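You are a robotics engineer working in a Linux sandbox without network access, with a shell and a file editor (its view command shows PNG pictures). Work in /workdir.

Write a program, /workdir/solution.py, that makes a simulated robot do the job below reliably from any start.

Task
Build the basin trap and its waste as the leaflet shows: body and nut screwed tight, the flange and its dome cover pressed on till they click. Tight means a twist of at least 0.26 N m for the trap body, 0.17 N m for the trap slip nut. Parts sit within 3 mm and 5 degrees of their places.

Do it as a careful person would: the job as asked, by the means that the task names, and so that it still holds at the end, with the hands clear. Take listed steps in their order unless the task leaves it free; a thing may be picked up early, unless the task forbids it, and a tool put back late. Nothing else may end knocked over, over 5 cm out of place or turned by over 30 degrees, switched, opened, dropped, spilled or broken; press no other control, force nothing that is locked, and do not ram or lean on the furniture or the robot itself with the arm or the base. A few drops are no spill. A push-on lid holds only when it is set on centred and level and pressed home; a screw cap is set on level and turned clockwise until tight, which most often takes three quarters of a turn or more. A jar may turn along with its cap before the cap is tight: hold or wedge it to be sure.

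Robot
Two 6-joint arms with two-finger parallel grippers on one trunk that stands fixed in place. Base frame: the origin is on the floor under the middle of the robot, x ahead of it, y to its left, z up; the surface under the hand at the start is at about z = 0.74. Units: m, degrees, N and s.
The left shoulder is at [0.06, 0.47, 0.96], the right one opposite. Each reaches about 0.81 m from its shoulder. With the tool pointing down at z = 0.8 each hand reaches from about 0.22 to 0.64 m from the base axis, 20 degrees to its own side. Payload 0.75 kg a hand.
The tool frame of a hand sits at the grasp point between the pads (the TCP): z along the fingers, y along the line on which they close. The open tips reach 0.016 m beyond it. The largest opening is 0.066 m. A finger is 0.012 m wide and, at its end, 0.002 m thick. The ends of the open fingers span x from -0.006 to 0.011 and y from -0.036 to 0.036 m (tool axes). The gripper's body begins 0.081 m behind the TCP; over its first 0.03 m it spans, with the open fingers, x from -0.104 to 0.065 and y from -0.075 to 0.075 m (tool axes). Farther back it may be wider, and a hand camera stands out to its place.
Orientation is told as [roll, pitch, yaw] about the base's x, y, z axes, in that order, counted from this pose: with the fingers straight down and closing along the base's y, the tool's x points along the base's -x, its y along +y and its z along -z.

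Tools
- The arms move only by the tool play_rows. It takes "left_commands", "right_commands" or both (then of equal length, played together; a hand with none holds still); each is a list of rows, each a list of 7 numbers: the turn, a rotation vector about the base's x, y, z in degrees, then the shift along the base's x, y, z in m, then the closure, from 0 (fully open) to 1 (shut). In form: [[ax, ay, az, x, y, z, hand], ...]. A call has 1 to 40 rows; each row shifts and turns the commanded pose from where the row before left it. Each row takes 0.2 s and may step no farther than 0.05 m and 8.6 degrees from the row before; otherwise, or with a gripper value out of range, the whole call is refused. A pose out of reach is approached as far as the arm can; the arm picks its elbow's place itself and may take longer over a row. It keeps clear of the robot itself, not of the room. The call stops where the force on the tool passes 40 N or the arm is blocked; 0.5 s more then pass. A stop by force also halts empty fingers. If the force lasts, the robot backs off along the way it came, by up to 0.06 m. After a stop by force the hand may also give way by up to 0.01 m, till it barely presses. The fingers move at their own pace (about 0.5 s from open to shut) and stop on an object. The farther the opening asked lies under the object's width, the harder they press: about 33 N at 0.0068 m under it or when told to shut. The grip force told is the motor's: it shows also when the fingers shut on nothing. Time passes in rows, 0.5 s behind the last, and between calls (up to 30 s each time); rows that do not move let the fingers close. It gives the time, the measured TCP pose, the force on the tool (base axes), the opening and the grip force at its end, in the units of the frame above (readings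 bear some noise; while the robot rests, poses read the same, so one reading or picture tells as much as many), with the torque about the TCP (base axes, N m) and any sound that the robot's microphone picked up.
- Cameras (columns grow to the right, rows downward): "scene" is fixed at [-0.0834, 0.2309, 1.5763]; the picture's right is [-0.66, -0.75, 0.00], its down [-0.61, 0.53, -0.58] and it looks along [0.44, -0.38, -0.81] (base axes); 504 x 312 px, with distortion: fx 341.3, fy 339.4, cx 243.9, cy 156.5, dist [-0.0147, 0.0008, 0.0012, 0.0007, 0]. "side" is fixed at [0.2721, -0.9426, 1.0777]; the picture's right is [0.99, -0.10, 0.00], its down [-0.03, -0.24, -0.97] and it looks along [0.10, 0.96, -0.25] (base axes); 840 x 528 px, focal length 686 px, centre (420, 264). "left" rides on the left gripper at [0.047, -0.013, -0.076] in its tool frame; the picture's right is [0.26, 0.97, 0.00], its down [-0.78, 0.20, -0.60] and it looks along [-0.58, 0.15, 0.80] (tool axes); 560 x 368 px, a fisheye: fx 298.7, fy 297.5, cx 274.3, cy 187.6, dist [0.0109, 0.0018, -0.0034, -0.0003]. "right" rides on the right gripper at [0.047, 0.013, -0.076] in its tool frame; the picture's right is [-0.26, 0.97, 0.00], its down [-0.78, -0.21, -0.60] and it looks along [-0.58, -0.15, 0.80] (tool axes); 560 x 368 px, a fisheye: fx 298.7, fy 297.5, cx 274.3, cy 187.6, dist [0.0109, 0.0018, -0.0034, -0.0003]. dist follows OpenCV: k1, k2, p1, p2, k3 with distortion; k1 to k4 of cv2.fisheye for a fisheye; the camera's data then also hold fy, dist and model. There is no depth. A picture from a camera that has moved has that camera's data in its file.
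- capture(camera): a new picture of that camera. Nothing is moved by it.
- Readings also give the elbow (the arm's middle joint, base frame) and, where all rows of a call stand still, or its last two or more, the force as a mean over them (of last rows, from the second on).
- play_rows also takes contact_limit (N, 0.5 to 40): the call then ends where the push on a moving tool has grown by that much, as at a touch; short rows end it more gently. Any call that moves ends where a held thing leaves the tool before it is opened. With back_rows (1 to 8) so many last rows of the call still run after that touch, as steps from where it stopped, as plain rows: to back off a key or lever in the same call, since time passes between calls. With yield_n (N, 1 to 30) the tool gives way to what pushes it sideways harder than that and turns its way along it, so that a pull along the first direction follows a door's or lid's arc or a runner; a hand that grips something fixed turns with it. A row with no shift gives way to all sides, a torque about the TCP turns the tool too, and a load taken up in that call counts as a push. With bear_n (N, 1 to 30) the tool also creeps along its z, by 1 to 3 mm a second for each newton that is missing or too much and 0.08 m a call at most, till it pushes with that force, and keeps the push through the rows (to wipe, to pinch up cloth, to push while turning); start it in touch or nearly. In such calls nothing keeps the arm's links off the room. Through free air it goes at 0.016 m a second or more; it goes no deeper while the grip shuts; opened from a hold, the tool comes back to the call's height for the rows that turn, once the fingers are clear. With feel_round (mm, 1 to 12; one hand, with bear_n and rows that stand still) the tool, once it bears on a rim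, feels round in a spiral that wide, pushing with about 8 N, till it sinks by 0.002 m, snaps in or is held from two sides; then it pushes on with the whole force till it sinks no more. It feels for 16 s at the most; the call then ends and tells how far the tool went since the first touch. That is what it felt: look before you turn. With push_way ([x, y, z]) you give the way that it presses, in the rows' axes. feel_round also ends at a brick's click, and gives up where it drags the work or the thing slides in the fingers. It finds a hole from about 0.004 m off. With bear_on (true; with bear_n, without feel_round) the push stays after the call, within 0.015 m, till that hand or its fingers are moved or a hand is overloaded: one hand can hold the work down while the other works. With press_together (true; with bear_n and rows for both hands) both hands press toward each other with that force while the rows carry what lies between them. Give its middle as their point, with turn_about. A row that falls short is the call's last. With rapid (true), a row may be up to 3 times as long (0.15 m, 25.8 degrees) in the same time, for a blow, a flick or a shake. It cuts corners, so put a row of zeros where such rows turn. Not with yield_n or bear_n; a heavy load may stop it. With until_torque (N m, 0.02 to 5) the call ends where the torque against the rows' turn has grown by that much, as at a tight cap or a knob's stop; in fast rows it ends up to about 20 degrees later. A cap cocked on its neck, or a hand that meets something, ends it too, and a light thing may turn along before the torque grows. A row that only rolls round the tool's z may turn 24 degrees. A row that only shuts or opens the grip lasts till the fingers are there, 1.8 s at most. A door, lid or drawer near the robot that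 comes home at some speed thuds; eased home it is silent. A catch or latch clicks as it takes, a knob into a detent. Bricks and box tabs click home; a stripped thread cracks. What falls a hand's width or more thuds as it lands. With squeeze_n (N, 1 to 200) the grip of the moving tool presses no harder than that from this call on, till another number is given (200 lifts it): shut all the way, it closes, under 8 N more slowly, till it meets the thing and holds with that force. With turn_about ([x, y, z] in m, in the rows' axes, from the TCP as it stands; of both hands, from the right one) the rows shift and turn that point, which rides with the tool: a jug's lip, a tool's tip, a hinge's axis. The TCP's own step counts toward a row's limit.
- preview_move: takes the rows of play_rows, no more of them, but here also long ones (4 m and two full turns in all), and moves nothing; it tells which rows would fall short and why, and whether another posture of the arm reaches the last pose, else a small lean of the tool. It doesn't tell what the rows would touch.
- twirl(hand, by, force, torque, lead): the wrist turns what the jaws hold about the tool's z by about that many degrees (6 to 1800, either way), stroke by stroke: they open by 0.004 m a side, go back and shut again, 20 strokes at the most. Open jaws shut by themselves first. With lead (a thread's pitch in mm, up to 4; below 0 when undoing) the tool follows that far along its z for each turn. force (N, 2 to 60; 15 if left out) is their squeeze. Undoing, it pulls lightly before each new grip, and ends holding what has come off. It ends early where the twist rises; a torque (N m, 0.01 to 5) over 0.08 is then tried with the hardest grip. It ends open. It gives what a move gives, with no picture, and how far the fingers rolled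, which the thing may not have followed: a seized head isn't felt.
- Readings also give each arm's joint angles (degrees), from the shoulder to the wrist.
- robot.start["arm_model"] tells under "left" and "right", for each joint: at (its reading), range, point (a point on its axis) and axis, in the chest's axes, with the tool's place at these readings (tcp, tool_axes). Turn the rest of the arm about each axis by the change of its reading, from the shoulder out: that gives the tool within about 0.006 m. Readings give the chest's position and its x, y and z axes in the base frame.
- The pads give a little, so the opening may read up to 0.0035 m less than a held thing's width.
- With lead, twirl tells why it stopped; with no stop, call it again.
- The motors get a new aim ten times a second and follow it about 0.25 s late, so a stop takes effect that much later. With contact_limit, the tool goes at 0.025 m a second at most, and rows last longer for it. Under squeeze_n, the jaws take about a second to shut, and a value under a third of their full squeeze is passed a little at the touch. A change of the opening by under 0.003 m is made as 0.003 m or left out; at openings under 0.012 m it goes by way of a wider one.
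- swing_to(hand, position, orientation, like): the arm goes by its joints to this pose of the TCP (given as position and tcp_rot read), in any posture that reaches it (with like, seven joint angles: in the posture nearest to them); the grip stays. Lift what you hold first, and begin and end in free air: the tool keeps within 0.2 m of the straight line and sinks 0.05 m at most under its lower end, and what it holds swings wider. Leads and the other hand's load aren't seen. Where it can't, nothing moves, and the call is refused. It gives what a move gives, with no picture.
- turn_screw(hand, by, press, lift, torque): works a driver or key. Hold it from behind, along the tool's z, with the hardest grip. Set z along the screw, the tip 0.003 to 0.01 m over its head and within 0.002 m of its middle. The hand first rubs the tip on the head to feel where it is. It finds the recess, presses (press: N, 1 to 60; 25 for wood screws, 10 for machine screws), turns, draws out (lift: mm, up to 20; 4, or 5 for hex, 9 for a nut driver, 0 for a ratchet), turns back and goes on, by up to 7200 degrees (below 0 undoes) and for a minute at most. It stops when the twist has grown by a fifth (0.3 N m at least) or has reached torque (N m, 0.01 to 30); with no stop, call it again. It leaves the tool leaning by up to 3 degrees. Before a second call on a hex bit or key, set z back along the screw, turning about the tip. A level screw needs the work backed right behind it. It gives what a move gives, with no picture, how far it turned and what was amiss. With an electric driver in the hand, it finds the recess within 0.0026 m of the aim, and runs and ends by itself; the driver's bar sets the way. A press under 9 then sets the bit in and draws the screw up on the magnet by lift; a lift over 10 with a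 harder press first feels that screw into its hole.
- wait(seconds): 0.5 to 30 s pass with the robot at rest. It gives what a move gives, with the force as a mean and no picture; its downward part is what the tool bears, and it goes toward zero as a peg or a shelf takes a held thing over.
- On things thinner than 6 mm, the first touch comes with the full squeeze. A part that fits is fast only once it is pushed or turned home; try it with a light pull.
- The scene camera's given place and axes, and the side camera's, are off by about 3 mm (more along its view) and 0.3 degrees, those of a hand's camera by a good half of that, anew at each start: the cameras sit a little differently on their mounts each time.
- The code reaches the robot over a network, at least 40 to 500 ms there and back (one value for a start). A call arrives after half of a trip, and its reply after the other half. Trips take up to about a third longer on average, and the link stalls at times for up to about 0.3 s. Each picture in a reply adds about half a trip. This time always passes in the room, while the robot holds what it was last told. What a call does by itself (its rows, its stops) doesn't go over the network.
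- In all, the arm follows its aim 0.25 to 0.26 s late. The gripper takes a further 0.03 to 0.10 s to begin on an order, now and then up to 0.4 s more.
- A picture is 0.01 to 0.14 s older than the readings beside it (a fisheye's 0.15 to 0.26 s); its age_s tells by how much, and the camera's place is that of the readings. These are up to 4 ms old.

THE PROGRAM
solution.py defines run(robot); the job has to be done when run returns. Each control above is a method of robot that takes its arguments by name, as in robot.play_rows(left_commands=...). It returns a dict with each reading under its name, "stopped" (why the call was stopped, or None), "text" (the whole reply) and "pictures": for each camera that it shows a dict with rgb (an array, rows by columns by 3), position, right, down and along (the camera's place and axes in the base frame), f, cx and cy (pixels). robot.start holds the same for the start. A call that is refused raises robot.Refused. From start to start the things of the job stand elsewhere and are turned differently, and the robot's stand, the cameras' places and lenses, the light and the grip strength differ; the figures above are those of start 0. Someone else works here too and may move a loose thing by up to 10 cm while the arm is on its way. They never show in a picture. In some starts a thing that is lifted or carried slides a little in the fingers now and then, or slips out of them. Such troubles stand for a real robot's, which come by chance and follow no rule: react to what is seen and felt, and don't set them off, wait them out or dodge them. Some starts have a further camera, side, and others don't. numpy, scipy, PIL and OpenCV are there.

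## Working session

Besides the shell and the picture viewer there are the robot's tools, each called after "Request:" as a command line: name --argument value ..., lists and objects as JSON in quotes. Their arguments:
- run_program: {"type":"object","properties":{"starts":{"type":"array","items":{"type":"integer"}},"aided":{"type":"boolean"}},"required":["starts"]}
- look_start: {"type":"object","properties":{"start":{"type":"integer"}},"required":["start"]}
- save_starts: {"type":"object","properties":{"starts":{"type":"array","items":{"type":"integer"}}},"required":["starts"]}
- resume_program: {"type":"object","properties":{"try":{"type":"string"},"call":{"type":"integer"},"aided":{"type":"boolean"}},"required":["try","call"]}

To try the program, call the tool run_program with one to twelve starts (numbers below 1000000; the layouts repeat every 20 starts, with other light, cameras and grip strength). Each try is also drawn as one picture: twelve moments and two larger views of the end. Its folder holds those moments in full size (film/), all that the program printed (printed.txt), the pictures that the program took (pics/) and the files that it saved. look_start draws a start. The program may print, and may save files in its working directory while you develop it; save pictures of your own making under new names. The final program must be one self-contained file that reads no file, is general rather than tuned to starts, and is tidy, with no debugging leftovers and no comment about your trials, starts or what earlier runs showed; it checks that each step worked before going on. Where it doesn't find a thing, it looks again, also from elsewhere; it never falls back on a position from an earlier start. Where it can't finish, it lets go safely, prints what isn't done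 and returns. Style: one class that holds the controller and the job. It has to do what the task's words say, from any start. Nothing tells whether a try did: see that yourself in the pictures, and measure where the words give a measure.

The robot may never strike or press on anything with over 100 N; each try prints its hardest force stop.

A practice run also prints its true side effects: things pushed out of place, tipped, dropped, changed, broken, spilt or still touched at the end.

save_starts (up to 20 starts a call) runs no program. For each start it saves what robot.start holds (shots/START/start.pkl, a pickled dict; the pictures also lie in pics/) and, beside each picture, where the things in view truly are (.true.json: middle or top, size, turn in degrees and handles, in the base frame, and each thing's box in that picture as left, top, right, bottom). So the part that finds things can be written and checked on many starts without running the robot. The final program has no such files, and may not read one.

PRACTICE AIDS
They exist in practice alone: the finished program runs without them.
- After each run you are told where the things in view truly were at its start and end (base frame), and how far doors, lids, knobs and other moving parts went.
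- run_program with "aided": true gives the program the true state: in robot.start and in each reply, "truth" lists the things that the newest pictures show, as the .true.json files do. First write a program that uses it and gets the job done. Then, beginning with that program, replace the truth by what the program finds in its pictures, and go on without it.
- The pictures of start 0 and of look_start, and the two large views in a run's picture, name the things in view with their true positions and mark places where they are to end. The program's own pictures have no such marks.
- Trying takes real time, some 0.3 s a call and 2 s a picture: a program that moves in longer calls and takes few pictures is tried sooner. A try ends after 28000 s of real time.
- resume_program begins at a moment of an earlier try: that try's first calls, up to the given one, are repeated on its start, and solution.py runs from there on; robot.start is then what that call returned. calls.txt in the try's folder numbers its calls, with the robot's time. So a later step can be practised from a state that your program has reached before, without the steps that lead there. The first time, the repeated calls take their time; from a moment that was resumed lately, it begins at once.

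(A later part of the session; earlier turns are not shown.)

```bash
cd /workdir && cat src/m_motion.py src/n_planning.py
```

```text
# ------------------------------------------------------------------ the controller

HOME = np.array([10.0, -15, 90, 0, 90, 0])
# Where the right hand goes to look over the table: x, y and z in the robot's frame, lean and roll.
SURVEY = [(0.25, -0.04, 0.95, -15, -50), (0.24, -0.24, 1.01, 20, -70), (0.23, -0.40, 0.98, 10, 60),
          (0.34, -0.37, 0.97, 10, 70), (0.38, -0.41, 0.96, 30, 100), (0.47, -0.36, 1.02, 30, 160)]
# The spots of the table that it then looks at, each from a bearing against that of its arm.
OVERVIEW = [(-0.09, -0.1, 0), (0.07, -0.1, 20), (0.08, -0.3, -40), (-0.03, -0.33, 50), (-0.1, -0.3, -70)]
FIXTURES = [("nest", 0.025, 0), ("stub", 0.095, -0.135), ("peg", 0.09, 0.15), ("long rails", -0.075, 0.13),
            ("short rails", -0.01, 0.225), ("short rails", -0.09, 0.225)]


class Setback(Exception):
    """A step did not go as planned."""


class TrapBuilder:
    """Drives both arms, keeps track of the parts and puts them together."""

    def __init__(self, robot):
        self.robot = robot
        self.arms = [SimpleNamespace(name=hand, held=None, grip=0.0, adrift=False) for hand in HANDS]
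        self.fixtures = [new_part(name, pose([x, y, 0])) for name, x, y in FIXTURES]
        self.parts, self.stack, self.done, self.clicked = {}, [], [], set()
        self.leaflet = self.site = self.step = None
        self.unknown_height = 0.0
        self.chance = np.random.default_rng(0)
        self.read(robot.start)
        for arm in self.arms:
            arm.aim = arm.q
            arm.errors, arm.knowledge = -0.748 * np.eye(18)[8], np.diag(ERROR_SPREAD**-2.0)
            arm.slack = np.array([[0, -1.2, -0.4, 0, 0.1, 0], [0.13, 1.05, 0.45, 0.12, 0.25, 0.15]]).T
            arm.doubt = np.eye(2) * (0.3 * arm.slack[:, 1, None, None])**2
            start = robot.start["pictures"][arm.name]
            camera = pose(start["position"], np.column_stack([start[key] for key in ("right", "down", "along")]))
            arm.mount = inverse(forward(arm.name, arm.q)) @ camera

    # -------------------------------------------------------------- readings and rows

    def read(self, reply):
        self.reply = reply
        if "heard: snap" in reply["text"]:
            self.clicked.add(self.step)
        for arm in self.arms:
            axes = Rotation.from_euler("xyz", reply[arm.name + "_tcp_rot"], degrees=True).as_matrix()
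            arm.q = sharpened(arm.name, np.delete(reply[arm.name + "_joint angles"], 2),
                              pose(reply[arm.name + "_position"], axes @ FINGERS_DOWN))
            arm.gap = reply[arm.name + "_finger_gap"]
            if arm.held:
                arm.held.pose = self.tool(arm) @ arm.hold

    def tool(self, arm, q=None):
        """Where the tool truly is, or would be at other readings."""
        return true_tool(arm.name, arm.errors, arm.q if q is None else q)

    def joints(self, arm, tool, near=None):
        """The readings at which the tool truly has this pose; None if there are none."""
        q = backward(arm.name, inverse(base_pose(arm.name, arm.errors)) @ tool, arm.q if near is None else near)
        return q - arm.errors[:6] if q is not None and allowed(q - arm.errors[:6]) else None

    def play(self, arm, aims, **options):
        """Send the motors through these joint angles, in rows of allowed length."""
        rows = []
        for aim in aims:
            step = step_between(forward(arm.name, arm.aim), forward(arm.name, aim))
            count = int(max(np.linalg.norm(step[:3]) / 0.045, np.linalg.norm(step[3:]) / 8.4)) + 1
            rows += [[*(np.roll(step, 3) / count).tolist(), float(arm.grip)]] * count
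            arm.aim = aim
        for first in range(0, len(rows), 40):
            self.read(self.robot.play_rows(**{arm.name + "_commands": rows[first:first + 40]}, **options))
            if self.reply["stopped"] or "out of reach" in self.reply["text"]:
                arm.aim, arm.adrift = arm.q, True
                raise Setback("the arm was stopped: " + str(self.reply["stopped"] or "out of reach"))

    def swing(self, arm, q):
        """Go by the joints to q. This also makes the motors' aim known exactly."""
        arm.aim, arm.adrift = q + arm.slack[:, 0] * leverage(arm.name, q), False
        tool = forward(arm.name, arm.aim)
        angles = Rotation.from_matrix(tool[:3, :3] @ FINGERS_DOWN).as_euler("xyz", degrees=True)
        self.read(self.robot.swing_to(hand=arm.name, position=tool[:3, 3].tolist(), orientation=angles.tolist(),
                                      like=np.insert(arm.aim, 2, 0).tolist()))

    def steer(self, arm, path, free=True, push=np.zeros(3)):
        """Lead the joints along a path, aiming ahead by what sag and friction hold back."""
        start = arm.q
        ways = np.clip(np.diff([start, *path], axis=0) / 0.03, -1, 1)
        levers, drag = [leverage(arm.name, q) for q in (start, *path)], arm.slack[:, 1]
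        rests = [start, *path] + arm.slack[:, 0] * levers + strain_for(arm.name, start, push)
        aims = rests + drag * np.vstack([ways[0], ways])
        self.play(arm, [*aims, aims[-1], aims[-1], rests[-1]])
        arm.doubt[:, 0, 0] += (drag * np.abs(path[-1] - start)[1:].max() / 50)**2 + (drag / 40)**2
        for joint in np.flatnonzero(free & (np.abs(ways[-1]) == 1)):
            blend, doubt = np.array([levers[-1][joint], ways[-1, joint]]), arm.doubt[joint]
            gain = doubt @ blend / (blend @ doubt @ blend + 0.13**2)
            arm.slack[joint] += gain * np.clip(path[-1][joint] - arm.q[joint], -0.7, 0.7)
            doubt -= np.outer(gain, blend @ doubt)

    def between(self, arm, start, end, pace=1.0):
        """Joint angles from start to end, a row apart."""
        travel = np.abs(end - start) @ np.linalg.norm(jacobian(arm.name, start)[:3], axis=0)
        count = int(max(travel / 0.05, np.linalg.norm(end - start) / 8) / pace) + 1
        return list(np.linspace(start, end, count + 1)[1:])

    def line(self, arm, start, goal, stride=0.02):
        """Joint angles that take the tool in a straight line to a pose; None if it can't."""
        tool, path = self.tool(arm, start), [start]
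        step = step_between(tool, goal)
        count = int(max(np.linalg.norm(step[:3]) / stride, np.linalg.norm(step[3:]) / 8)) + 1
        for share in np.linspace(0, 1, count + 1)[1:]:
            path.append(self.joints(arm, nudged(tool, share * step), path[-1]))
            if path[-1] is None or np.abs(path[-1] - path[-2]).max() > 30 or path[-1][4] * path[-2][4] < 0:
                return None
        return path[1:]

    def go(self, arm, goal, stride=0.01, **options):
        """Take the tool in a straight line to a pose."""
        path = self.line(arm, arm.q, goal, stride)
        if path is None:
            raise Setback("the %s hand cannot go straight on" % arm.name)
        self.steer(arm, path, **options)

    def settle(self, arm, goal, within=0.5 * MM, tries=5):
        """Correct the tool's pose till it is that close to the goal."""
        for _ in range(tries):
            step = step_between(self.tool(arm), goal)
            if np.linalg.norm(step * [1, 1, 0.5, MM, MM, MM]) < within:
                break
            self.go(arm, goal, 5 * MM)

    def dip(self, arm, point, target, depth):
        """Take a point of the tool down through a target, and on by a depth. Every joint that moves
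        lands a little off, so the wrist is trimmed first, and then the shoulder moves alone."""
        for tries_left in range(10, -1, -1):
            at, slope = slopes(lambda q: carry(self.tool(arm, q), point), arm.q, [0.01] * 6)
            change = np.zeros(6)
            change[[1, 3, 4]] = np.linalg.lstsq(slope[:, [1, 3, 4]], target - at, rcond=0.05)[0]
            off = abs(change) * np.linalg.norm(slope, axis=0) * [0, 0, 0, 1, 1, 0] > (0.4 - 0.02 * tries_left) * MM
            if not off.any() or not tries_left:
                break
            self.steer(arm, [arm.q + change * off])
        dip = np.eye(6)[1] * (target[2] - depth - at[2]) / slope[2, 1]
        self.steer(arm, [arm.q + dip / 2, arm.q + dip], free=False)

    def lower(self, arm, goal, most, until=lambda: False):
        """Go down to a pose, pushing harder (N) where it does not give, up to the most."""
        push, stride, left = 0, 3 * MM, self.tool(arm)[2, 3] - goal[2, 3]
        while left > 0.6 * MM and push <= most and not until():
            try:
                self.go(arm, shifted(goal, Z * max(left - stride, 0)), 1.5 * MM, free=False, push=-Z * push)
            except Setback:
                if "force" in str(self.reply["stopped"]):
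                    return
                raise
            before, left = left, self.tool(arm)[2, 3] - goal[2, 3]
            if before - left < 0.35 * min(stride, before):
                push, stride = push + 3, 3 * MM
            elif not push:
                stride = min(stride + 2 * MM, 7 * MM, max(left / 2, 3 * MM))

    def ease(self, arm):
        """Stop pushing, and stay in place."""
        self.play(arm, [arm.q + arm.slack[:, 0] * leverage(arm.name, arm.q)] * 2)

    def set_grip(self, arm, gap, squeeze=200):
        arm.grip = float(np.clip(1 - gap / FULL_GAP, 0, 1))
        self.play(arm, [arm.aim], squeeze_n=squeeze)

    # -------------------------------------------------------------- looking

    def snap(self, arm):
        picture = self.robot.capture(camera=arm.name)["pictures"][arm.name]
        lens = SimpleNamespace(focus=np.array([picture["f"], picture["fy"]]), dist=picture["dist"],
                               centre=np.array([picture["cx"], picture["cy"]]))
        shot = SimpleNamespace(hand=arm.name, q=arm.q, gap=arm.gap, lens=lens, tool=self.tool(arm),
                               camera=true_camera(arm, arm.errors, arm.q),
                               image=cv2.GaussianBlur(picture["rgb"].astype(np.float32), (0, 0), 0.7))
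        shot.outline = board_outline(shot)
        return shot

    def look(self, arm):
        """A shot from where the hand is. What it shows of the board keeps the arm calibrated."""
        shot, other = self.snap(arm), self.other(arm)
        calibrate(arm, [shot], [2, 1, 0.5, 0.5])
        shot.tool, shot.camera, shot.balance = self.tool(arm), true_camera(arm, arm.errors, arm.q), arm.balance
        close = np.linalg.norm(self.tool(other)[:3, 3] - shot.camera[:3, 3]) < 0.35
        prepare(shot, *[self.tool(other), other.gap] * int(close))
        if arm.held:
            arm.held.pose = shot.tool @ arm.hold
        return shot

    def survey(self):
        """Photograph the table from all round with each hand, and calibrate its arm from that."""
        shots = []
        for arm in self.arms:
            self.swing(arm, HOME)
        for arm in self.arms:
            side, own = MIRROR[arm.name], []
            for x, y, height, lean, roll in SURVEY:
                place = np.array([x, side * y, height - 0.748])
                heading = bearing(place - SHOULDER[arm.name])
                goal = self.joints(arm, pose(place, tool_axes(heading, lean, side * roll)))
                self.steer(arm, self.between(arm, arm.q, goal))
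                own.append(self.snap(arm))
            self.steer(arm, self.between(arm, arm.q, HOME))
            shots.append(own)
        middle = board_middle(sum(shots, []))
        for arm, own in zip(self.arms, shots):
            arm.errors[6:9] -= middle
            calibrate(arm, own, [30, 20, 12, 8, 5, 3, 2, 1.2, 0.8, 0.5, 0.5])
            arm.balance = white_balance(own)
            for shot in own:
                shot.balance = arm.balance
                prepare(shot)
        return sum(shots, [])

    # -------------------------------------------------------------- finding the way

    def other(self, arm):
        return self.arms[arm is self.arms[0]]

    def shoulder(self, arm):
        return carry(base_pose(arm.name, arm.errors), SHOULDER[arm.name])

    def parts_but(self, *but):
        return [part for part in self.parts.values() if not any(part is one for one in but)]

    def cloud(self, arm, q, gap):
        """Points on a hand and its forearm, and the room that each of them needs."""
        tool = self.tool(arm, q)
        elbow = carry(base_pose(arm.name, arm.errors), elbow_at(arm.name, q))
        forearm = np.linspace(elbow, carry(tool, -Z * HAND_LENGTH), 8)
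        return np.vstack([hand_points(tool, gap), forearm]), np.r_[HAND_MARGIN, [0.045] * 8]

    def room(self, points, *but):
        """Distance of points from the table and all that lies on it."""
        centre = points.mean(0)
        span = np.linalg.norm(points - centre, axis=1).max() + 0.12
        near = [part for part in self.parts_but(*but) + self.fixtures
                if np.linalg.norm(part.pose[:3, 3] - centre) < span]
        return np.min([points[:, 2] - floor_under(points) - self.unknown_height,
                       off_leaflet(points, self.leaflet), distance_to(points, near)], 0)

    def margins(self, arm, q, gap, but=(), load=False):
        """The room that each point of a hand, and of its load, has to spare at these joint angles."""
        points, needs = self.cloud(arm, q, gap)
        if load:
            points = np.vstack([points, carry(self.tool(arm, q) @ arm.hold, arm.held.skin)])
            needs = np.r_[needs, np.zeros(len(arm.held.skin))]
        other = self.other(arm)
        theirs, their_needs = self.cloud(other, other.q, other.gap)
        apart, index = cKDTree(theirs).query(points, distance_upper_bound=0.12)
        apart -= np.r_[their_needs, 0][index] + 0.004
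        own = off_platform(carry(inverse(base_pose(arm.name, arm.errors)), points))
        return np.min([self.room(points, arm.held, *but), apart, own], 0) - needs

    def clearance(self, arm, q):
        return self.margins(arm, q, arm.gap, load=bool(arm.held)).min()

    def way_up(self, arm, q, rise, back=0.0):
        """Joint angles that raise the tool and back it off, drawing it in as far as the arm's length asks."""
        tool = shifted(backed(self.tool(arm, q), back), Z * rise)
        wrist = carry(tool, -Z * HAND_LENGTH) - self.shoulder(arm)
        excess = np.linalg.norm(wrist[:2]) - np.sqrt(max(0.598**2 - wrist[2]**2, 0))
        return self.line(arm, q, shifted(tool, -unit(wrist * [1, 1, 0]) * max(excess, 0)), 0.03) if rise + back else []

    def route(self, arm, goal, detours=0):
        """The lowest clear path to joint angles: direct, by way of home or by one of some random
        detours. None if there is none."""
        least = min(self.clearance(arm, arm.q), self.clearance(arm, goal))
        need = min(0.015, 0.7 * least - MM, least - MM) - 0.003 * (detours > 0)
        level = self.tool(arm, goal)[2, 3] - self.tool(arm)[2, 3]
        rises = [(0, 0)] + [(rise + max(level, 0), rise + max(-level, 0)) for rise in (0, 0.04, 0.09, 0.15, 0.22)]
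        ends = [(self.way_up(arm, arm.q, first, back), self.way_up(arm, goal, last, back))
                for back in (0, 0.06) for first, last in rises]
        asides = filter(allowed, [end + self.chance.normal(0, 15, 6) for end in [arm.q, goal] * detours])
        for via, (out, into) in product([[], [HOME], *([aside] for aside in asides)], ends):
            if out is None or into is None:
                continue
            stops = [[arm.q, *out][-1], *via, [goal, *into][-1]]
            over = sum((self.between(arm, a, b) for a, b in zip(stops, stops[1:])), [])
            path = out + over + [goal, *into][::-1][1:]
            if all(self.clearance(arm, q) > need for q in path) and \
                    all(self.clearance(arm, (a + b) / 2) > need for a, b in zip([arm.q, *path], path)):
                return path
        return None

    def travel(self, arm, goal):
        """Go to joint angles round whatever is in the way, swinging by the joints through a straight wrist."""
        if np.abs(goal - arm.q).max() < 1:
            return
        path = self.route(arm, goal) or self.route(arm, goal, 40)
        if path is None:
            raise Setback("found no clear way for the %s hand" % arm.name)
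        for bend, stretch in groupby((q for q in path if abs(q[4]) > STRAIGHT_WRIST), lambda q: np.sign(q[4])):
            stretch = list(stretch)
            if bend != np.sign(arm.q[4]):
                self.swing(arm, stretch[0])
            self.steer(arm, stretch)

    def strain(self, q):
        """How awkward a posture is: near a straight elbow or wrist, or a joint's limit."""
        spare = np.minimum(q - JOINT_LOW, JOINT_HIGH - q).min()
        wrist = max(30 - abs(q[4]), 0) + 10 * (q[4] < 0) + (abs(q[3]) + abs(q[5])) / 40
        return max(50 - q[2], 0) + max(12 - spare, 0) + wrist

    def easiest(self, arm, options, gap, rise=0.0, but=(), wound=False):
        """Of some (cost, tool pose), the one that is least awkward and least crowded, with room
        to back off and to rise; None if none is clear. Wound, the wrist can turn far clockwise."""
        ranked, best = [], None
        for cost, tool in options:
            q = self.joints(arm, tool, HOME)
            near = q is not None and [q, *(self.joints(arm, there, q) for there in
                                           (backed(tool, 0.03), shifted(tool, Z * rise)))]
            if near and all(at is not None for at in near):
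                cost += max(map(self.strain, near)) + wound * (MIRROR[arm.name] * q[5] + 160) / 4
                ranked.append(SimpleNamespace(cost=cost, arm=arm, tool=tool, near=near))
        for option in sorted(ranked, key=lambda option: option.cost):
            if best and best.cost < option.cost + 0.5 * best.crowding:
                break
            margins = np.concatenate([self.margins(arm, q, gap, but) for q in option.near[:2]])
            option.crowding = 300 * np.linalg.norm(np.maximum(0.008 - margins, 0))
            option.cost += option.crowding + 3000 * max(0.002 - margins.min(), 0)
            if margins.min() > -MM and (best is None or option.cost < best.cost):
                best = option
        return best

    def viewpoint(self, arm, target, distance, lean, heading, either_way=False):
        """Joint angles from which a hand sees a point, as nearly as may be from that far, at that
        lean and along that heading; None if it can't see the point at all."""
        options, own = [], bearing(target - self.shoulder(arm))
        sight = arm.mount[:3, :3] @ unit(np.array([0, -0.27, 1]))
        for swing, tip, scale in product(range(-90, 91, 15), (-15, 0, 15, 30, 45, 60), (1, 1.2, 1.5, 1.9)):
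            axes = tool_axes(own + swing, tip)
            q = self.joints(arm, pose(target - axes @ (arm.mount[:3, 3] + sight * distance * scale), axes), HOME)
            if q is not None:
                askew = abs(wrap(2 * (own + swing - heading)) / 2 if either_way else wrap(own + swing - heading))
                options.append((40 * scale + abs(tip - lean) / 2 + askew / 3 + self.strain(q) / 4, q))
        others = [part for part in self.parts.values() if distance_to(target[None], [part])[0] > 0.02]
        for _, q in sorted(options, key=lambda option: option[0])[:120]:
            eye = true_camera(arm, arm.errors, q)[:3, 3]
            if not hidden(target[None], eye, others)[0] and self.clearance(arm, q) > 0.018 and self.route(arm, q):
                return q
        return None

    def park(self, arm):
        self.travel(arm, HOME)
        if arm.adrift:
            self.swing(arm, HOME)

    def park_both(self):
        """Send both hands home, first the one that has a clear way."""
        for arm in sorted(self.arms, key=lambda arm: self.route(arm, HOME) is None):
            self.park(arm)
```

```bash
cd /workdir && cat src/o_stock.py src/p_handling.py src/g_recipes.py src/z_run.py
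```

```text
    # -------------------------------------------------------------- keeping track of the parts

    def view(self, arm, *wish):
        """Go to a viewpoint and look; a list of that one shot, or of none if there is no such place."""
        q = self.viewpoint(arm, *wish)
        if q is None:
            return []
        self.travel(arm, q)
        return [self.look(arm)]

    def look_round(self, spots):
        """Shots of some spots by both hands, from above the height of anything that lies about."""
        shots, self.unknown_height = [], 0.115
        try:
            for arm in self.arms:
                for point, swing in spots(MIRROR[arm.name]):
                    swing += self.chance.uniform(-25, 25)
                    shots += self.view(arm, point, 0.27, 10, bearing(point - self.shoulder(arm)) + swing)
                self.park(arm)
        finally:
            self.unknown_height = 0.0
        return shots

    def take_stock(self, shots=()):
        """Find every part anew. Where one is in doubt, look at its likeliest places again."""
        shots = [*shots, *self.look_round(
            lambda side: [(np.array([x, side * y, 0]), side * swing) for x, y, swing in OVERVIEW])]
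        if self.stack:
            self.find_stack_anywhere(shots)
        doubts = self.find_loose_parts(shots)
        if doubts:
            shots += self.look_round(lambda side: [(point, swing) for point in doubts for swing in (-45, 45)
                                                   if side * point[1] < 0.1])
            self.find_loose_parts(shots)

    def find_loose_parts(self, shots):
        """Look for each part that is not built in; return the places that are in doubt."""
        hull, vacant = hull_of(shots, self.leaflet)
        self.parts, doubts = {part.name: part for part in self.stack}, []
        for name in ("washer", "ring", "body", "bowl", "nut", "pipe", "basket", "seal", "flange", "dome"):
            if name in self.parts:
                continue
            part, found = new_part(name), self.parts_but()
            free = vacant & (distance_to(FIELD[:, :, 3].reshape(-1, 3), found).reshape(vacant.shape) > 0.008)
            results = find_part(part, shots, hull, free, found)
            if results and results[0][0] < 0.15:
                doubts.append(carry(results[0][1], Z * part.height / 2))
            if results and results[0][0] > 0.1:
                part.pose, self.parts[name] = results[0][1], part
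        return doubts

    def refit(self, part, shots, shift):
        """Fit a loose part anew within some millimetres of its known place; tell whether it is there."""
        others = self.parts_but(part)
        seek(part, shots, others, sliding(part, shift, 8), 22)
        come_to_rest(part, shots, others)
        return is_seen(part, shots, others)

    def hold_freedom(self, arm, scale):
        """How a held part may lie in the fingers: a pinched ring droops, any part pivots on the pads."""
        part, tool = arm.held, self.tool(arm)
        pivot = carry(tool, [PAD_MIDDLE, 0, TIP - RECIPES[part.name].depth])
        turns = [6 * scale if part.name in WALL else 1.5, 4 * scale, 3 * (part.name == "body")]
        return play_of(part, [2 * scale, 1, 2 * scale], turns, tool[:3, :3], pivot)

    def check_hold(self, arm, shot):
        """See how the held part lies in the fingers now."""
        part, trials = arm.held, []
        if not grips(arm, part):
            raise Setback("the %s is not in the hand as it should be" % part.name)
        for scale in (1, 2.5, 6):
            part.pose = shot.tool @ arm.hold
            seek(part, [shot], [], self.hold_freedom(arm, scale), int(10 + 8 * scale))
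            seek(part, [shot], [], self.hold_freedom(arm, 0.7), 10)
            polish([(part, self.hold_freedom(arm, 0.7))], [shot], [])
            trials.append((agreement(part, [shot], []) - 0.012 * scale, part.pose))
        part.pose = max(trials, key=lambda trial: trial[0])[1]
        arm.hold = inverse(shot.tool) @ part.pose

    def find_stack(self, shots, shift=3):
        """Fit the stack as one within some millimetres of its known place, as the first shot has it.
        The other shots are made to agree with that."""
        whole, others = joined(self.stack), self.parts_but(*self.stack)
        twist = 6 * ("body" in [part.name for part in self.stack])
        for share in (1, 0.3):
            seek(whole, shots, others, play_of(whole, [shift * share] * 2 + [0], [0, 0, twist * share]), 8 + 2 * shift)
        polish([(whole, play_of(whole, [2, 2, 0], [0, 0, twist / 3]))], shots, others, MM)
        move_along(self.stack, whole.pose)
        return agreement(whole, shots, others)

    def find_stack_anywhere(self, shots):
        """Find the stack, which someone may have moved, and the part of the present step if it is on it."""
        self.stack = [part for part in self.stack if part.name in self.done]
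        present = self.parts.get(self.step) or new_part(self.step)
        self.parts = {part.name: part for part in self.stack}
        whole, trials = joined(self.stack), []
        start, spouted = whole.pose, len(self.stack) > 2
        for x, y in product(np.arange(-5, 6) * 0.02, repeat=2):
            whole.pose = shifted(start, [x, y, 0])
            near = nearest_shots(shots, whole.pose[:3, 3], 4)
            score = seek(whole, near, [], play_of(whole, [11, 11, 0], [0, 0, 0]), 18)
            trials.append((score + 0.02 * (x == y == 0), whole.pose, near))
        _, whole.pose, near = max(trials, key=lambda trial: trial[0])
        seek(whole, near, [], play_of(whole, [3, 3, 0], [0, 0, 20 * spouted]), 18)
        move_along(self.stack, whole.pose)
        if self.find_stack(near) < 0.05:
            raise Setback("the stack is not to be seen")
        if self.step not in self.done:
            self.find_on_stack(present, near)

    def on_axis(self, height):
        """The point at that height on the axis of the part that the present step's part goes onto."""
        base = self.parts[RECIPES[self.step].onto].pose
        return carry(base, Z * (height - base[2, 3]) / base[2, 2])

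    def stack_top(self):
        return max(part.pose[2, 3] + part.height for part in self.stack)

    def find_on_stack(self, part, shots):
        """Look for a part along the stack. Count it to the stack if it is there, and tell whether it is."""
        self.stack = [other for other in self.stack if other is not part]
        how, trials, others = RECIPES[part.name], [], self.parts_but(part)
        rotation = turn(Z * bearing(part.pose[:3, 0]))
        for height in np.arange(how.seat, max(how.meets, how.freed) + 4 * MM, 3 * MM):
            part.pose = pose(self.on_axis(height), rotation)
            seek(part, shots, others, play_of(part, [1.5, 1.5, 2], [4, 4, 15 * (part.name == "body")]), 12)
            polish([(part, tumbling(part, 1, 3))], shots, others)
            trials.append((agreement(part, shots, others), part.pose))
        for _, part.pose in sorted(trials, key=lambda trial: -trial[0])[:4]:
            if is_seen(part, shots, others):
                self.stack.append(part)
                return True
        return False

    def watch(self, arm, height):
        """Have the other hand look at the stack at that height, across this hand's own view."""
        watcher, target = self.other(arm), self.stack[0].pose[:3, 3] + Z * height
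        return self.view(watcher, target, 0.16, 50, bearing(self.tool(arm)[:3, 1]), True)

    def inspect(self, arm, part):
        """See with both hands where a part has got to on the stack; return how far it is from home."""
        how = RECIPES[part.name]
        shots = [self.look(arm), *self.watch(arm, how.seat + part.height)]
        self.stack = [other for other in self.stack if other is not part]
        self.find_stack(shots)
        if not self.find_on_stack(part, shots):
            raise Setback("the %s is not on the stack" % part.name)
        rim = carry(part.pose, circle(12) * part.pieces[0].tubes[0, 1])
        return (rim[:, 2].max() + part.pose[2, 3]) / 2 - how.seat

    # -------------------------------------------------------------- taking and putting

    def plan(self, part, places, most_slant, rise, wound=False):
        """The easiest way to take a part and bring it to one of some (cost, pose); None if there is none."""
        plans, name = [], part.name
        gap, but = opening_for(name), [part] * (name in WALL)
        for arm, slant, side in product(self.arms, range(-most_slant, most_slant + 1, 10),
                                        (-1, 1) if name in WALL else (0,)):
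            tools = [off_floor(part.pose @ grasp(name, around, slant, side)) for around in range(0, 360, 15)]
            take = self.easiest(arm, [(25 * abs(tool[2, 1]), tool) for tool in tools if tool[2, 2] < -0.2],
                                gap, 0.02, but)
            if take:
                take.grasp = inverse(part.pose) @ take.tool
                put = self.easiest(arm, [(cost, off_floor(place @ take.grasp)) for cost, place in places],
                                   gap, rise, [part, *self.stack * (name in WALL)], wound)
                if put:
                    plans.append((take.cost + put.cost + abs(slant) * (0.6 if name in WALL else 0.2), take))
        return min(plans, key=lambda plan: plan[0])[1] if plans else None

    def pick(self, part, take):
        """Take a part as planned and lift it. Tell whether that was done: the plan may not suit
        the part as it is seen from near."""
        arm, how = take.arm, RECIPES[part.name]
        hovers = [self.joints(arm, backed(take.tool, distance), take.near[0]) for distance in (0.06, 0.045)]
        self.travel(arm, next(q for q in [*hovers, take.near[1]] if q is not None))
        self.set_grip(arm, FULL_GAP)
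        shot = self.look(arm)
        if not self.refit(part, [shot], 7):
            raise Setback("the %s is not where it was" % part.name)
        q = self.joints(arm, part.pose @ take.grasp)
        if q is None or self.margins(arm, q, opening_for(part.name), [part] * (part.name in WALL)).min() < -2 * MM:
            return False
        tips_clear = min(part.height - how.grip + how.depth + 6 * MM + 0.02 * np.hypot(*take.grasp[:2, 2]), 0.03)
        self.settle(arm, backed(part.pose @ take.grasp, tips_clear), MM, 2)
        if not self.refit(part, [self.look(arm), shot][:1 + (part.pose[2, 2] < 0.999)], 3):
            raise Setback("the %s has been moved" % part.name)
        self.set_grip(arm, opening_for(part.name))
        self.settle(arm, part.pose @ take.grasp, 0.7 * MM, 4)
        self.close_on(arm, part)
        arm.held, arm.hold, arm.source = part, inverse(self.tool(arm)) @ part.pose, part.pose
        arm.hold[1, 3] += (inverse(take.grasp) - arm.hold)[1] @ [0, 0, how.grip, 1]
        self.steer(arm, self.way_up(arm, arm.q, 0.025) or [take.near[2]])
        self.check_hold(arm, self.look(arm))
        return True

    def close_on(self, arm, part):
        self.set_grip(arm, 0, RECIPES[part.name].squeeze)
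        self.play(arm, [arm.aim] * 3)
        if not grips(arm, part):
            raise Setback("the fingers did not close on the %s as they should" % part.name)

    def let_go(self, arm, gap, distance=0.03):
        """Open the fingers where they are, and draw them back."""
        self.ease(arm)
        arm.held = None
        self.set_grip(arm, gap)
        self.go(arm, backed(self.tool(arm), distance))

    def bring(self, arm, places, rise, wound=False):
        """Take the held part to that far over the easiest of some (cost, pose); return that pose."""
        part = arm.held
        put = self.easiest(arm, [(cost, off_floor(place @ inverse(arm.hold))) for cost, place in places],
                           opening_for(part.name), rise, self.stack * (part.name in WALL), wound)
        if put is None:
            raise Setback("the %s cannot be brought to its place as it is held" % part.name)
        self.travel(arm, put.near[2])
        return put.tool @ arm.hold

    def tool_for(self, arm, foot, axis=Z):
        """The tool's pose that puts the held part's foot at a point, with its axis along a way."""
        rotation = (self.tool(arm) @ arm.hold)[:3, :3]
        return pose(foot, turn_onto(rotation[:, 2], axis) @ rotation) @ inverse(arm.hold)

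    def set_down(self, arm, places):
        """Put the held part on the board, in the easiest of some (cost, pose)."""
        part, place = arm.held, self.bring(arm, places, 0.02)
        self.check_hold(arm, self.look(arm))
        goal = self.tool_for(arm, place[:3, 3], place[:3, 2])
        self.settle(arm, shifted(goal, Z * 0.006), MM, 2)
        self.lower(arm, shifted(goal, -Z * 1.5 * MM), 3)
        self.let_go(arm, opening_for(part.name))
        self.set_grip(arm, FULL_GAP)
        if not self.refit(part, [self.look(arm)], 4):
            raise Setback("the %s did not stay where it was put" % part.name)

    def board_spots(self, margin):
        spots = FIELD[::3, ::3, 0].reshape(-1, 3) * [1, 1, 0]
        return spots[beyond_board(spots) < -margin]

    def reaches(self, spots):
        """How far spots lie from the nearer shoulder and from the farther, as seen from above."""
        return np.sort([np.linalg.norm((spots - self.shoulder(arm))[:, :2], axis=1) for arm in self.arms], 0)

    def off_platform(self, spots):
        return off_platform(carry(inverse(base_pose(HANDS[0], self.arms[0].errors)), spots))

    def free_spots(self, part, radius):
        """A few empty spots of the board, away from the site and within easy reach, as (cost, spot)."""
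        spots = self.board_spots(min(radius, 0.03) + 0.008)
        others = self.parts_but(part) + self.fixtures
        room = np.min([distance_to(spots + Z * height, others) for height in (0.003, 0.03)], 0) - radius
        costs = 300 * np.maximum(self.reaches(spots)[0] - 0.47, 0) + 500 * np.maximum(0.04 - room, 0)
        costs += 500 * np.maximum(0.07 - self.off_platform(spots), 0)
        costs[(room < 0.01) | (np.linalg.norm(spots - self.site, axis=1) < radius + 0.085)] = np.inf
        chosen = []
        while len(chosen) < 5 and costs.min() < np.inf:
            chosen.append((costs.min(), spots[costs.argmin()]))
            costs[np.linalg.norm(spots - chosen[-1][1], axis=1) < 0.05] = np.inf
        return chosen

    def upright_places(self, part):
        radius = np.linalg.norm(part.skin[:, :2], axis=1).max()
        return [(cost, place) for cost, spot in self.free_spots(part, min(radius, 0.04))
                for place in all_round(spot) if self.room(carry(shifted(place, Z * 0.01), part.skin), part).min() > 0.007]

    def lying_places(self, part):
        """Places for a part to lie with its top toward a shoulder, from where it can be stood up."""
        rotation = part.pose[:3, :3]
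        if abs(rotation[2, 2]) > 0.5:
            rotation = turn(X * LYING.get(part.name, 90))
        places = []
        for cost, spot in self.free_spots(part, part.height / 2):
            homeward = min((self.shoulder(arm) - spot for arm in self.arms), key=np.linalg.norm)
            for swing in range(-90, 91, 15):
                yaw = bearing(homeward) - bearing(rotation[:, 2]) + swing
                place = shifted(rested(part, turn(Z * yaw) @ rotation), spot)
                if self.room(carry(shifted(place, Z * 0.01), part.skin), part).min() > 0.005:
                    places.append((cost + abs(swing) / 3, place))
        return places

    def restage(self, part):
        """Stand a part upright on a free spot or, if no hand can, lay it so that one can next time."""
        self.park_both()
        for places in (self.upright_places(part), self.lying_places(part)):
            take = self.plan(part, places, 120, 0.02)
            if take:
                if self.pick(part, take):
                    self.set_down(take.arm, places)
                return
        raise Setback("no hand can take the %s" % part.name)

    def fetch(self, part, places, rise, wound=False):
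        """Take a part so that it can go to one of some places, moving it first if need be; return the arm."""
        for _ in range(6):
            self.park_both()
            take = self.plan(part, places, RECIPES[part.name].slant, rise, wound)
            if take is None:
                self.restage(part)
            elif self.pick(part, take):
                return take.arm
        raise Setback("found no way to take the %s" % part.name)


# ------------------------------------------------------------------ how each part is handled

def recipe(onto, squeeze, slant, *millimetres):
    names = ("grip", "depth", "width", "meets", "freed", "seat")
    return SimpleNamespace(onto=onto, squeeze=squeeze, slant=slant, **dict(zip(names, np.array(millimetres) * MM)))


# In the leaflet's order: the part that it goes onto, the squeeze (N), the most that the hand may
# slant against its axis; in mm the height of the grip on it, how far the tips reach past that and
# its width there; then the height of its foot where it meets the stack, is let go and is home.
RECIPES = {
    "bowl": recipe(None, 20, 40, 28, 8, 56.4, 0, 0, 0),
    "seal": recipe("bowl", 15, 10, 2, 2.5, 3.9, 51, 51.5, 36),
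    "body": recipe("bowl", 200, 0, 76, 6, 40.6, 50, 48.5, 40),
    "pipe": recipe("body", 25, 30, 92, 6, 32, 122, 67, 66),
    "washer": recipe("pipe", 15, 20, 5, 2, 3.8, 171, 168, 122),
    "ring": recipe("pipe", 12, 20, 1.5, 3, 40.6, 171, 160, 129),
    "nut": recipe("pipe", 200, 20, 14, 6, 51, 150, 142, 112),
    "flange": recipe("pipe", 25, 20, 44.5, 5, 58.4, 171, 157, 155),
    "basket": recipe("flange", 15, 30, 31, 5, 11.6, 201, 180, 177),
    "dome": recipe("basket", 20, 20, 4.5, 3.5, 51.8, 215, 208.5, 207),
}
# The soft rings are pinched by their wall, at this radius, so that they stay round.
WALL = {"seal": 26.6 * MM, "washer": 18.1 * MM}
# The twist (N m) at which a thread is tight, and the threads' pitch.
TIGHT, PITCH = {"body": 0.26, "nut": 0.17}, 3 * MM
CLICKING = ("flange", "dome")
# The opening with which the fingertips push a part home.
PUSH_GAP = {"seal": 51.5 * MM, "pipe": 27.5 * MM, "washer": 34.5 * MM, "ring": 34.5 * MM,
            "flange": 44 * MM, "basket": 0.0, "dome": 0.0}
FULL_GAP, TIP, PAD_MIDDLE = 66 * MM, 16 * MM, 3.5 * MM


def slanted(around, slant):
    """Axes of a tool that comes down a part's axis, slanted about the line on which it closes."""
    return turn(Z * around) @ turn(Y * slant) @ FINGERS_DOWN


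def grasp(name, around, slant=0, side=0):
    """The tool's pose in a part's frame. A threaded part is held on the axis of the wrist."""
    how, axes = RECIPES[name], slanted(around, slant)
    held_at = [0 if name in TIGHT else PAD_MIDDLE, side * WALL.get(name, 0), TIP - how.depth]
    return pose(Z * how.grip - axes @ held_at, axes)


def opening_for(name):
    return min(RECIPES[name].width + (9 if name in WALL else 16) * MM, FULL_GAP)


def grips(arm, part):
    """Whether the fingers stand as far apart as they do on this part; their pads give a little."""
    return abs(arm.gap - RECIPES[part.name].width + MM) < (2 if part.name in WALL else 4) * MM


def backed(tool, distance):
    return shifted(tool, -tool[:3, 2] * distance)


def off_floor(tool):
    """The tool's pose, raised by a little if its fingertips would reach into what lies flat under a thin part."""
    tips = carry(tool, FINGER[0, [[1, 3, 0], [2, 3, 0]]])
    return shifted(tool, Z * np.clip(np.max(floor_under(tips) - tips[:, 2]), 0, 0.003))


def all_round(point, rotation=np.eye(3)):
    """A pose at a point, turned every way about the vertical."""
    return [pose(point, turn(Z * yaw) @ rotation) for yaw in range(0, 360, 15)]


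def run(robot):
    TrapBuilder(robot).build()
```

```bash
cd /workdir && cat src/a_geometry.py src/b_pictures.py src/c_calibration.py
```

```text
"""Builds the basin trap and its waste in the order of the leaflet.

Lengths are in metres and angles in degrees unless a comment says otherwise.
Poses are 4 x 4 matrices, told from the middle of the work board's top. Each arm is calibrated against the outline of the work
board, and each part is located by fitting its shape to the hand cameras' pictures.
"""
from contextlib import suppress
from itertools import groupby, product
from types import SimpleNamespace

import cv2
import numpy as np
from scipy.linalg import block_diag
from scipy.spatial import cKDTree
from scipy.spatial.transform import Rotation

MM = 0.001
X, Y, Z = np.eye(3)
HANDS = ("left", "right")


# ------------------------------------------------------------------ poses

def unit(v):
    return v / (np.linalg.norm(v, axis=-1, keepdims=True) + 1e-12)


def turn(vector):
    """Rotation matrix of a rotation vector."""
    return cv2.Rodrigues(np.radians(np.array(vector, float)))[0]


def turn_of(matrix):
    """Rotation vector of a rotation matrix."""
    return np.degrees(Rotation.from_matrix(matrix[:3, :3]).as_rotvec())


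def turn_onto(a, b):
    """The smallest rotation that takes direction a to direction b."""
    axis = np.cross(a, b)
    return turn(unit(axis if axis.any() else np.cross(a, [0.6, 0.8, 0.0])) * angle(a, b))


def angle(a, b):
    return float(np.degrees(np.arccos(np.clip(unit(a) @ unit(b), -1, 1))))


def bearing(v):
    return float(np.degrees(np.arctan2(v[1], v[0])))


def wrap(degrees):
    return (degrees + 180) % 360 - 180


def pose(position=(0, 0, 0), rotation=np.eye(3)):
    matrix = np.eye(4)
    matrix[:3, :3], matrix[:3, 3] = rotation, position
    return matrix


def inverse(matrix):
    return pose(-matrix[:3, 3] @ matrix[:3, :3], matrix[:3, :3].T)


def carry(matrix, points):
    """Points of a frame, told in the frame's parent."""
    return np.asarray(points) @ matrix[:3, :3].T + matrix[:3, 3]


def shifted(matrix, shift):
    return pose(matrix[:3, 3] + shift, matrix[:3, :3])


def turned(matrix, rotation, centre):
    return pose(centre + rotation @ (matrix[:3, 3] - centre), rotation @ matrix[:3, :3])


def nudged(matrix, step):
    """The pose moved by six numbers: a shift, then a turn about its origin."""
    return pose(matrix[:3, 3] + step[:3], turn(step[3:]) @ matrix[:3, :3])


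def step_between(a, b):
    return np.r_[b[:3, 3] - a[:3, 3], turn_of(b[:3, :3] @ a[:3, :3].T)]


def slopes(function, x, steps):
    """Value and numeric Jacobian of a function."""
    value = function(x)
    return value, np.stack([(function(x + d) - value) / d.sum() for d in np.diag(steps)], -1)


# ------------------------------------------------------------------ arm kinematics

SHOULDER = {"left": np.array([0.06, 0.47, 0.96]), "right": np.array([0.06, -0.47, 0.96])}
MIRROR = {"left": -1, "right": 1}
UPPER_ARM, FOREARM, HAND_LENGTH = np.array([0.06, 0.0, 0.3]), 0.3, 0.1997
JOINT_LOW = np.array([-175, -104, 20, -172, -102, -172])
JOINT_HIGH = np.array([175, 68, 175, 172, 123, 172])
# Within this many degrees of straight, rows may flip the wrist over.
STRAIGHT_WRIST = 10
STIFFNESS = np.array([170, 255, 400, 58, 123, 15])  # N m per radian
FINGERS_DOWN = np.diag([-1.0, 1.0, -1.0])
WRIST_TO_TOOL = np.array([[0.0, 0, 1], [0, 1, 0], [-1, 0, 0]])


def forearm_axes(hand, q):
    return turn(Z * MIRROR[hand] * q[0]) @ turn(Y * (q[1] + q[2] - 90))


def elbow_at(hand, q):
    return SHOULDER[hand] + turn(Z * MIRROR[hand] * q[0]) @ turn(Y * q[1]) @ UPPER_ARM


def forward(hand, q):
    """Tool pose at the joint angles q."""
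    side, forearm = MIRROR[hand], forearm_axes(hand, q)
    wrist = forearm @ turn(X * side * q[3]) @ turn(Y * q[4]) @ turn(X * side * q[5])
    position = elbow_at(hand, q) + forearm[:, 0] * FOREARM + wrist[:, 0] * HAND_LENGTH
    return pose(position, wrist @ WRIST_TO_TOOL)


def backward(hand, tool, near):
    """Joint angles for a tool pose, with the wrist nearest to that of near; None if too far."""
    side, upper = MIRROR[hand], np.linalg.norm(UPPER_ARM)
    wrist = tool[:3, 3] - tool[:3, 2] * HAND_LENGTH - SHOULDER[hand]
    span = np.linalg.norm(wrist)
    if not 0.1 < span < upper + FOREARM:
        return None
    raised = np.arccos((upper**2 + span**2 - FOREARM**2) / (2 * upper * span))
    bent = np.arccos((span**2 - upper**2 - FOREARM**2) / (2 * upper * FOREARM))
    crank = np.arctan2(UPPER_ARM[0], UPPER_ARM[2])
    arm = np.degrees([side * np.arctan2(wrist[1], wrist[0]),
                      np.arccos(wrist[2] / span) - raised - crank, bent + crank])
    m = forearm_axes(hand, arm).T @ tool[:3, :3] @ WRIST_TO_TOOL.T
    options = [np.r_[arm, np.degrees([side * np.arctan2(s * m[1, 0], -s * m[2, 0]),
                                      s * np.arccos(np.clip(m[0, 0], -1, 1)),
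                                      side * np.arctan2(s * m[0, 1], s * m[0, 2])])]
               for s in (1, -1)]
    return min(options, key=lambda q: np.abs(q - near)[3:5].sum())


def allowed(q):
    return (JOINT_LOW < q).all() and (q < JOINT_HIGH).all() and abs(q[4]) > STRAIGHT_WRIST


def tool_axes(heading, lean=0.0, roll=0.0):
    """Fingers down, leaning out toward a heading, rolled anticlockwise as seen from above."""
    return turn(Z * heading) @ turn(-Y * lean) @ turn(Z * roll) @ FINGERS_DOWN


def jacobian(hand, q):
    """How the tool shifts and turns for one degree of each joint."""
    tool = forward(hand, q)
    return slopes(lambda at: step_between(tool, forward(hand, at)), q, [0.01] * 6)[1]


def sharpened(hand, q, tool):
    """Joint readings, made to agree with the finer reading of the tool's pose."""
    weights = np.array([2000] * 3 + [2.5] * 3)
    slope = jacobian(hand, q) * weights[:, None]
    return q + np.linalg.solve(slope.T @ slope + np.eye(6), slope.T @ (step_between(forward(hand, q), tool) * weights))


def strain_for(hand, q, force):
    """How far the motors must aim past q for the tool to push with a force."""
    return np.degrees(np.degrees(jacobian(hand, q)[:3]).T @ force / STIFFNESS)


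def leverage(hand, q):
    """How hard the arm's weight bears on each joint, against a usual working posture."""
    tool = forward(hand, q)
    places = [elbow_at(hand, q), tool[:3, 3] - tool[:3, 2] * HAND_LENGTH, tool[:3, 3]]
    out = (places - SHOULDER[hand]) @ turn(Z * MIRROR[hand] * q[0])[:, 0]
    return np.array([1, out.sum() / 1.1, (out - out[0]).sum() / 0.6, 1, 1, 1])


# ------------------------------------------------------------------ pictures

def bulge(lens, theta):
    """The fisheye's stretch at an angle (in radians) from its axis."""
    return np.polyval([*lens.dist[::-1], 1], theta**2)


def project(shot, points):
    """Pixels at which a shot shows the points."""
    seen = (points - shot.camera[:3, 3]) @ shot.camera[:3, :3]
    off = np.hypot(seen[..., 0], seen[..., 1]) + 1e-12
    theta = np.arctan2(off, seen[..., 2])
    stretch = theta * bulge(shot.lens, np.minimum(theta, 1.4)) / off
    return seen[..., :2] * stretch[..., None] * shot.lens.focus + shot.lens.centre


def rays(lens, pixels):
    """Directions of pixels in the camera's axes."""
    flat = (pixels - lens.centre) / lens.focus
    theta = off = np.linalg.norm(flat, axis=-1, keepdims=True) + 1e-12
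    for _ in range(4):
        theta = off / bulge(lens, theta)
    return np.concatenate([flat * np.sin(theta) / off, np.cos(theta)], -1)


def on_level(camera, directions, height=0.0):
    """Where rays of a camera meet a level plane."""
    ways = directions @ camera[:3, :3].T
    return camera[:3, 3] + ways * (height - camera[2, 3]) / np.minimum(ways[..., 2:], -1e-3)


def sample(image, pixels):
    """Values of an image at a table of pixels; zero outside it."""
    return cv2.remap(image, pixels.astype(np.float32), None, cv2.INTER_LINEAR)


def peak(rows):
    """Place and height of the highest value of each row."""
    at = np.clip(rows.argmax(1), 1, rows.shape[1] - 2)
    before, top, after = (rows[np.arange(len(rows)), at + k] for k in (-1, 0, 1))
    return at + np.clip(0.5 * (before - after) / (before - 2 * top + after - 1e-9), -1, 1), top


def is_teal(image):
    red, green, blue = np.moveaxis(image, -1, 0)
    return (green - red > 0.15 * green + 2) & (green > 35) & (abs(blue - green) < 0.28 * green)


def is_wood(image):
    red, green, blue = np.moveaxis(image, -1, 0)
    return (red > green - 8) & (red - blue > 0.12 * red + 2) & (red > 60)


def board_outline(shot):
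    """Rays to the line where the board's teal meets its white rim, and to one pixel outside it."""
    teal = cv2.morphologyEx(is_teal(shot.image).astype(np.uint8), cv2.MORPH_OPEN, np.ones((3, 3)))
    contours = cv2.findContours(teal, cv2.RETR_EXTERNAL, cv2.CHAIN_APPROX_NONE)[0]
    contours = [c[:, 0].astype(float) for c in contours if cv2.contourArea(c) > 400]
    if not contours:
        return np.zeros((2, 0, 3))
    pixels = np.vstack(contours)[::5]
    along = unit(np.vstack([np.roll(c, -6, 0) - np.roll(c, 6, 0) for c in contours]))[::5]
    outward = along[:, ::-1] * [-1, 1]
    reach = np.linalg.norm(on_level(shot.camera, rays(shot.lens, pixels)) - shot.camera[:3, 3], axis=1)
    past_rim = np.outer(shot.lens.focus[0] / reach, [0.012, 0.018, 0.024])
    beyond = sample(shot.image, pixels[:, None] + past_rim[..., None] * outward[:, None])
    red = sample(shot.image, pixels[:, None] + np.arange(-4, 4.1, 0.5)[:, None] * outward[:, None])[..., 0]
    at, rise = peak(red[:, 2:] - red[:, :-2])
    pixels += (at / 2 - 3.5)[:, None] * outward
    good = (rise > 12) & is_wood(beyond).any(1) & (red.min(1) > 0)
    return rays(shot.lens, np.stack([pixels, pixels + outward])[:, good])


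# ------------------------------------------------------------------ calibration

BOARD_HALF, BOARD_CORNER, BOARD_RIM = np.array([0.156, 0.2615]), 0.009, 0.004
# Heights of the table and of the rails on which the rings lie.
TABLE, RAILS = -0.008, 0.007

# An arm's errors: six joint zeros, the shift and tilt of its base, the shift and turn of its
# camera, and the pixels by which that camera's blur moves the board's outline.
ERROR_SPREAD = np.r_[3, 0.7, 0.7, 2.5, 2.5, 2.5, 0.04, 0.04, 0.008, 0.4, 0.4, [2 * MM] * 3, [0.3] * 3, 0.4]
JOINT_PLAY = np.full(6, 0.05)


def base_pose(hand, errors):
    return turned(pose(errors[6:9]), turn([*errors[9:11], 0]), SHOULDER[hand] + errors[6:9])


def true_tool(hand, errors, q):
    return base_pose(hand, errors) @ forward(hand, q + errors[:6])


def true_camera(arm, errors, q):
    return true_tool(arm.name, errors, q) @ nudged(arm.mount, errors[11:17])


def beyond_board(points):
    """Signed distance of points from the board's teal area, seen from above."""
    out = np.abs(points[..., :2]) - BOARD_HALF + BOARD_CORNER
    return np.linalg.norm(np.maximum(out, 0), axis=-1) + np.minimum(out.max(-1), 0) - BOARD_CORNER


def outline_misfit(arm, shot, errors, play):
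    """Pixels by which a shot's outline misses the board, and their slopes for the errors."""
    shot.camera = true_camera(arm, errors, shot.q + play)
    shot.tool = true_tool(arm.name, errors, shot.q + play)
    on, outside = on_level(shot.camera, shot.outline)
    pixel = np.maximum(abs(beyond_board(outside) - beyond_board(on)), 0.7 * MM * shot.camera[2, 3] / 0.3)
    miss, by_camera = slopes(lambda step: beyond_board(on_level(nudged(shot.camera, step), shot.outline[0])) / pixel,
                             np.zeros(6), [1e-5] * 3 + [1e-3] * 3)
    by_errors = slopes(lambda e: step_between(shot.camera, true_camera(arm, e, shot.q + play)),
                       errors, ERROR_SPREAD * 1e-3)[1]
    return miss + errors[17], by_camera @ by_errors + np.eye(18)[17]


def calibrate(arm, shots, tolerances):
    """Refine the arm's errors from shots of the board; return the share of the outline that fits."""
    size = len(ERROR_SPREAD)
    prior = block_diag(arm.knowledge, *[np.diag(JOINT_PLAY**-2.0)] * len(shots))
    change = np.zeros(len(prior))
    for tolerance in tolerances:
        normal, pull, misses = prior.copy(), prior @ change, []
        for index, shot in enumerate(shots):
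            own = np.r_[:size, size + 6 * index:size + 6 * index + 6]
            miss, slope = outline_misfit(arm, shot, arm.errors + change[:size], change[own[size:]])
            slope = np.c_[slope, slope[:, :6]]
            weight = 0.3 / tolerance**2 / (1 + (miss / tolerance / 2)**2)**2
            normal[np.ix_(own, own)] += slope.T * weight @ slope
            pull[own] += slope.T * weight @ miss
            misses.extend(miss)
        change -= np.linalg.solve(normal, pull)
    arm.errors = arm.errors + change[:size]
    arm.knowledge = np.linalg.inv(np.linalg.inv(normal)[:size, :size])
    for shot, play in zip(shots, change[size:].reshape(-1, 6)):
        outline_misfit(arm, shot, arm.errors, play)
    return np.sum(np.abs(misses) < 1) / max(len(misses), 100)


def board_middle(shots):
    """Rough middle of the board, from where the shots show teal."""
    grid = np.stack(np.meshgrid(np.arange(0, 0.9, 0.01), np.arange(-0.6, 0.6, 0.01), [0.0]), -1)[:, :, 0]
    votes = np.zeros(grid.shape[:2], np.float32)
    for shot in shots:
        seen = sample(shot.image, project(shot, grid))
        votes += 1.0 * is_teal(seen) - is_wood(seen)
    fit = cv2.boxFilter(np.sign(votes), -1, tuple(int(200 * half) for half in BOARD_HALF))
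    return grid[np.unravel_index(fit.argmax(), fit.shape)]
```

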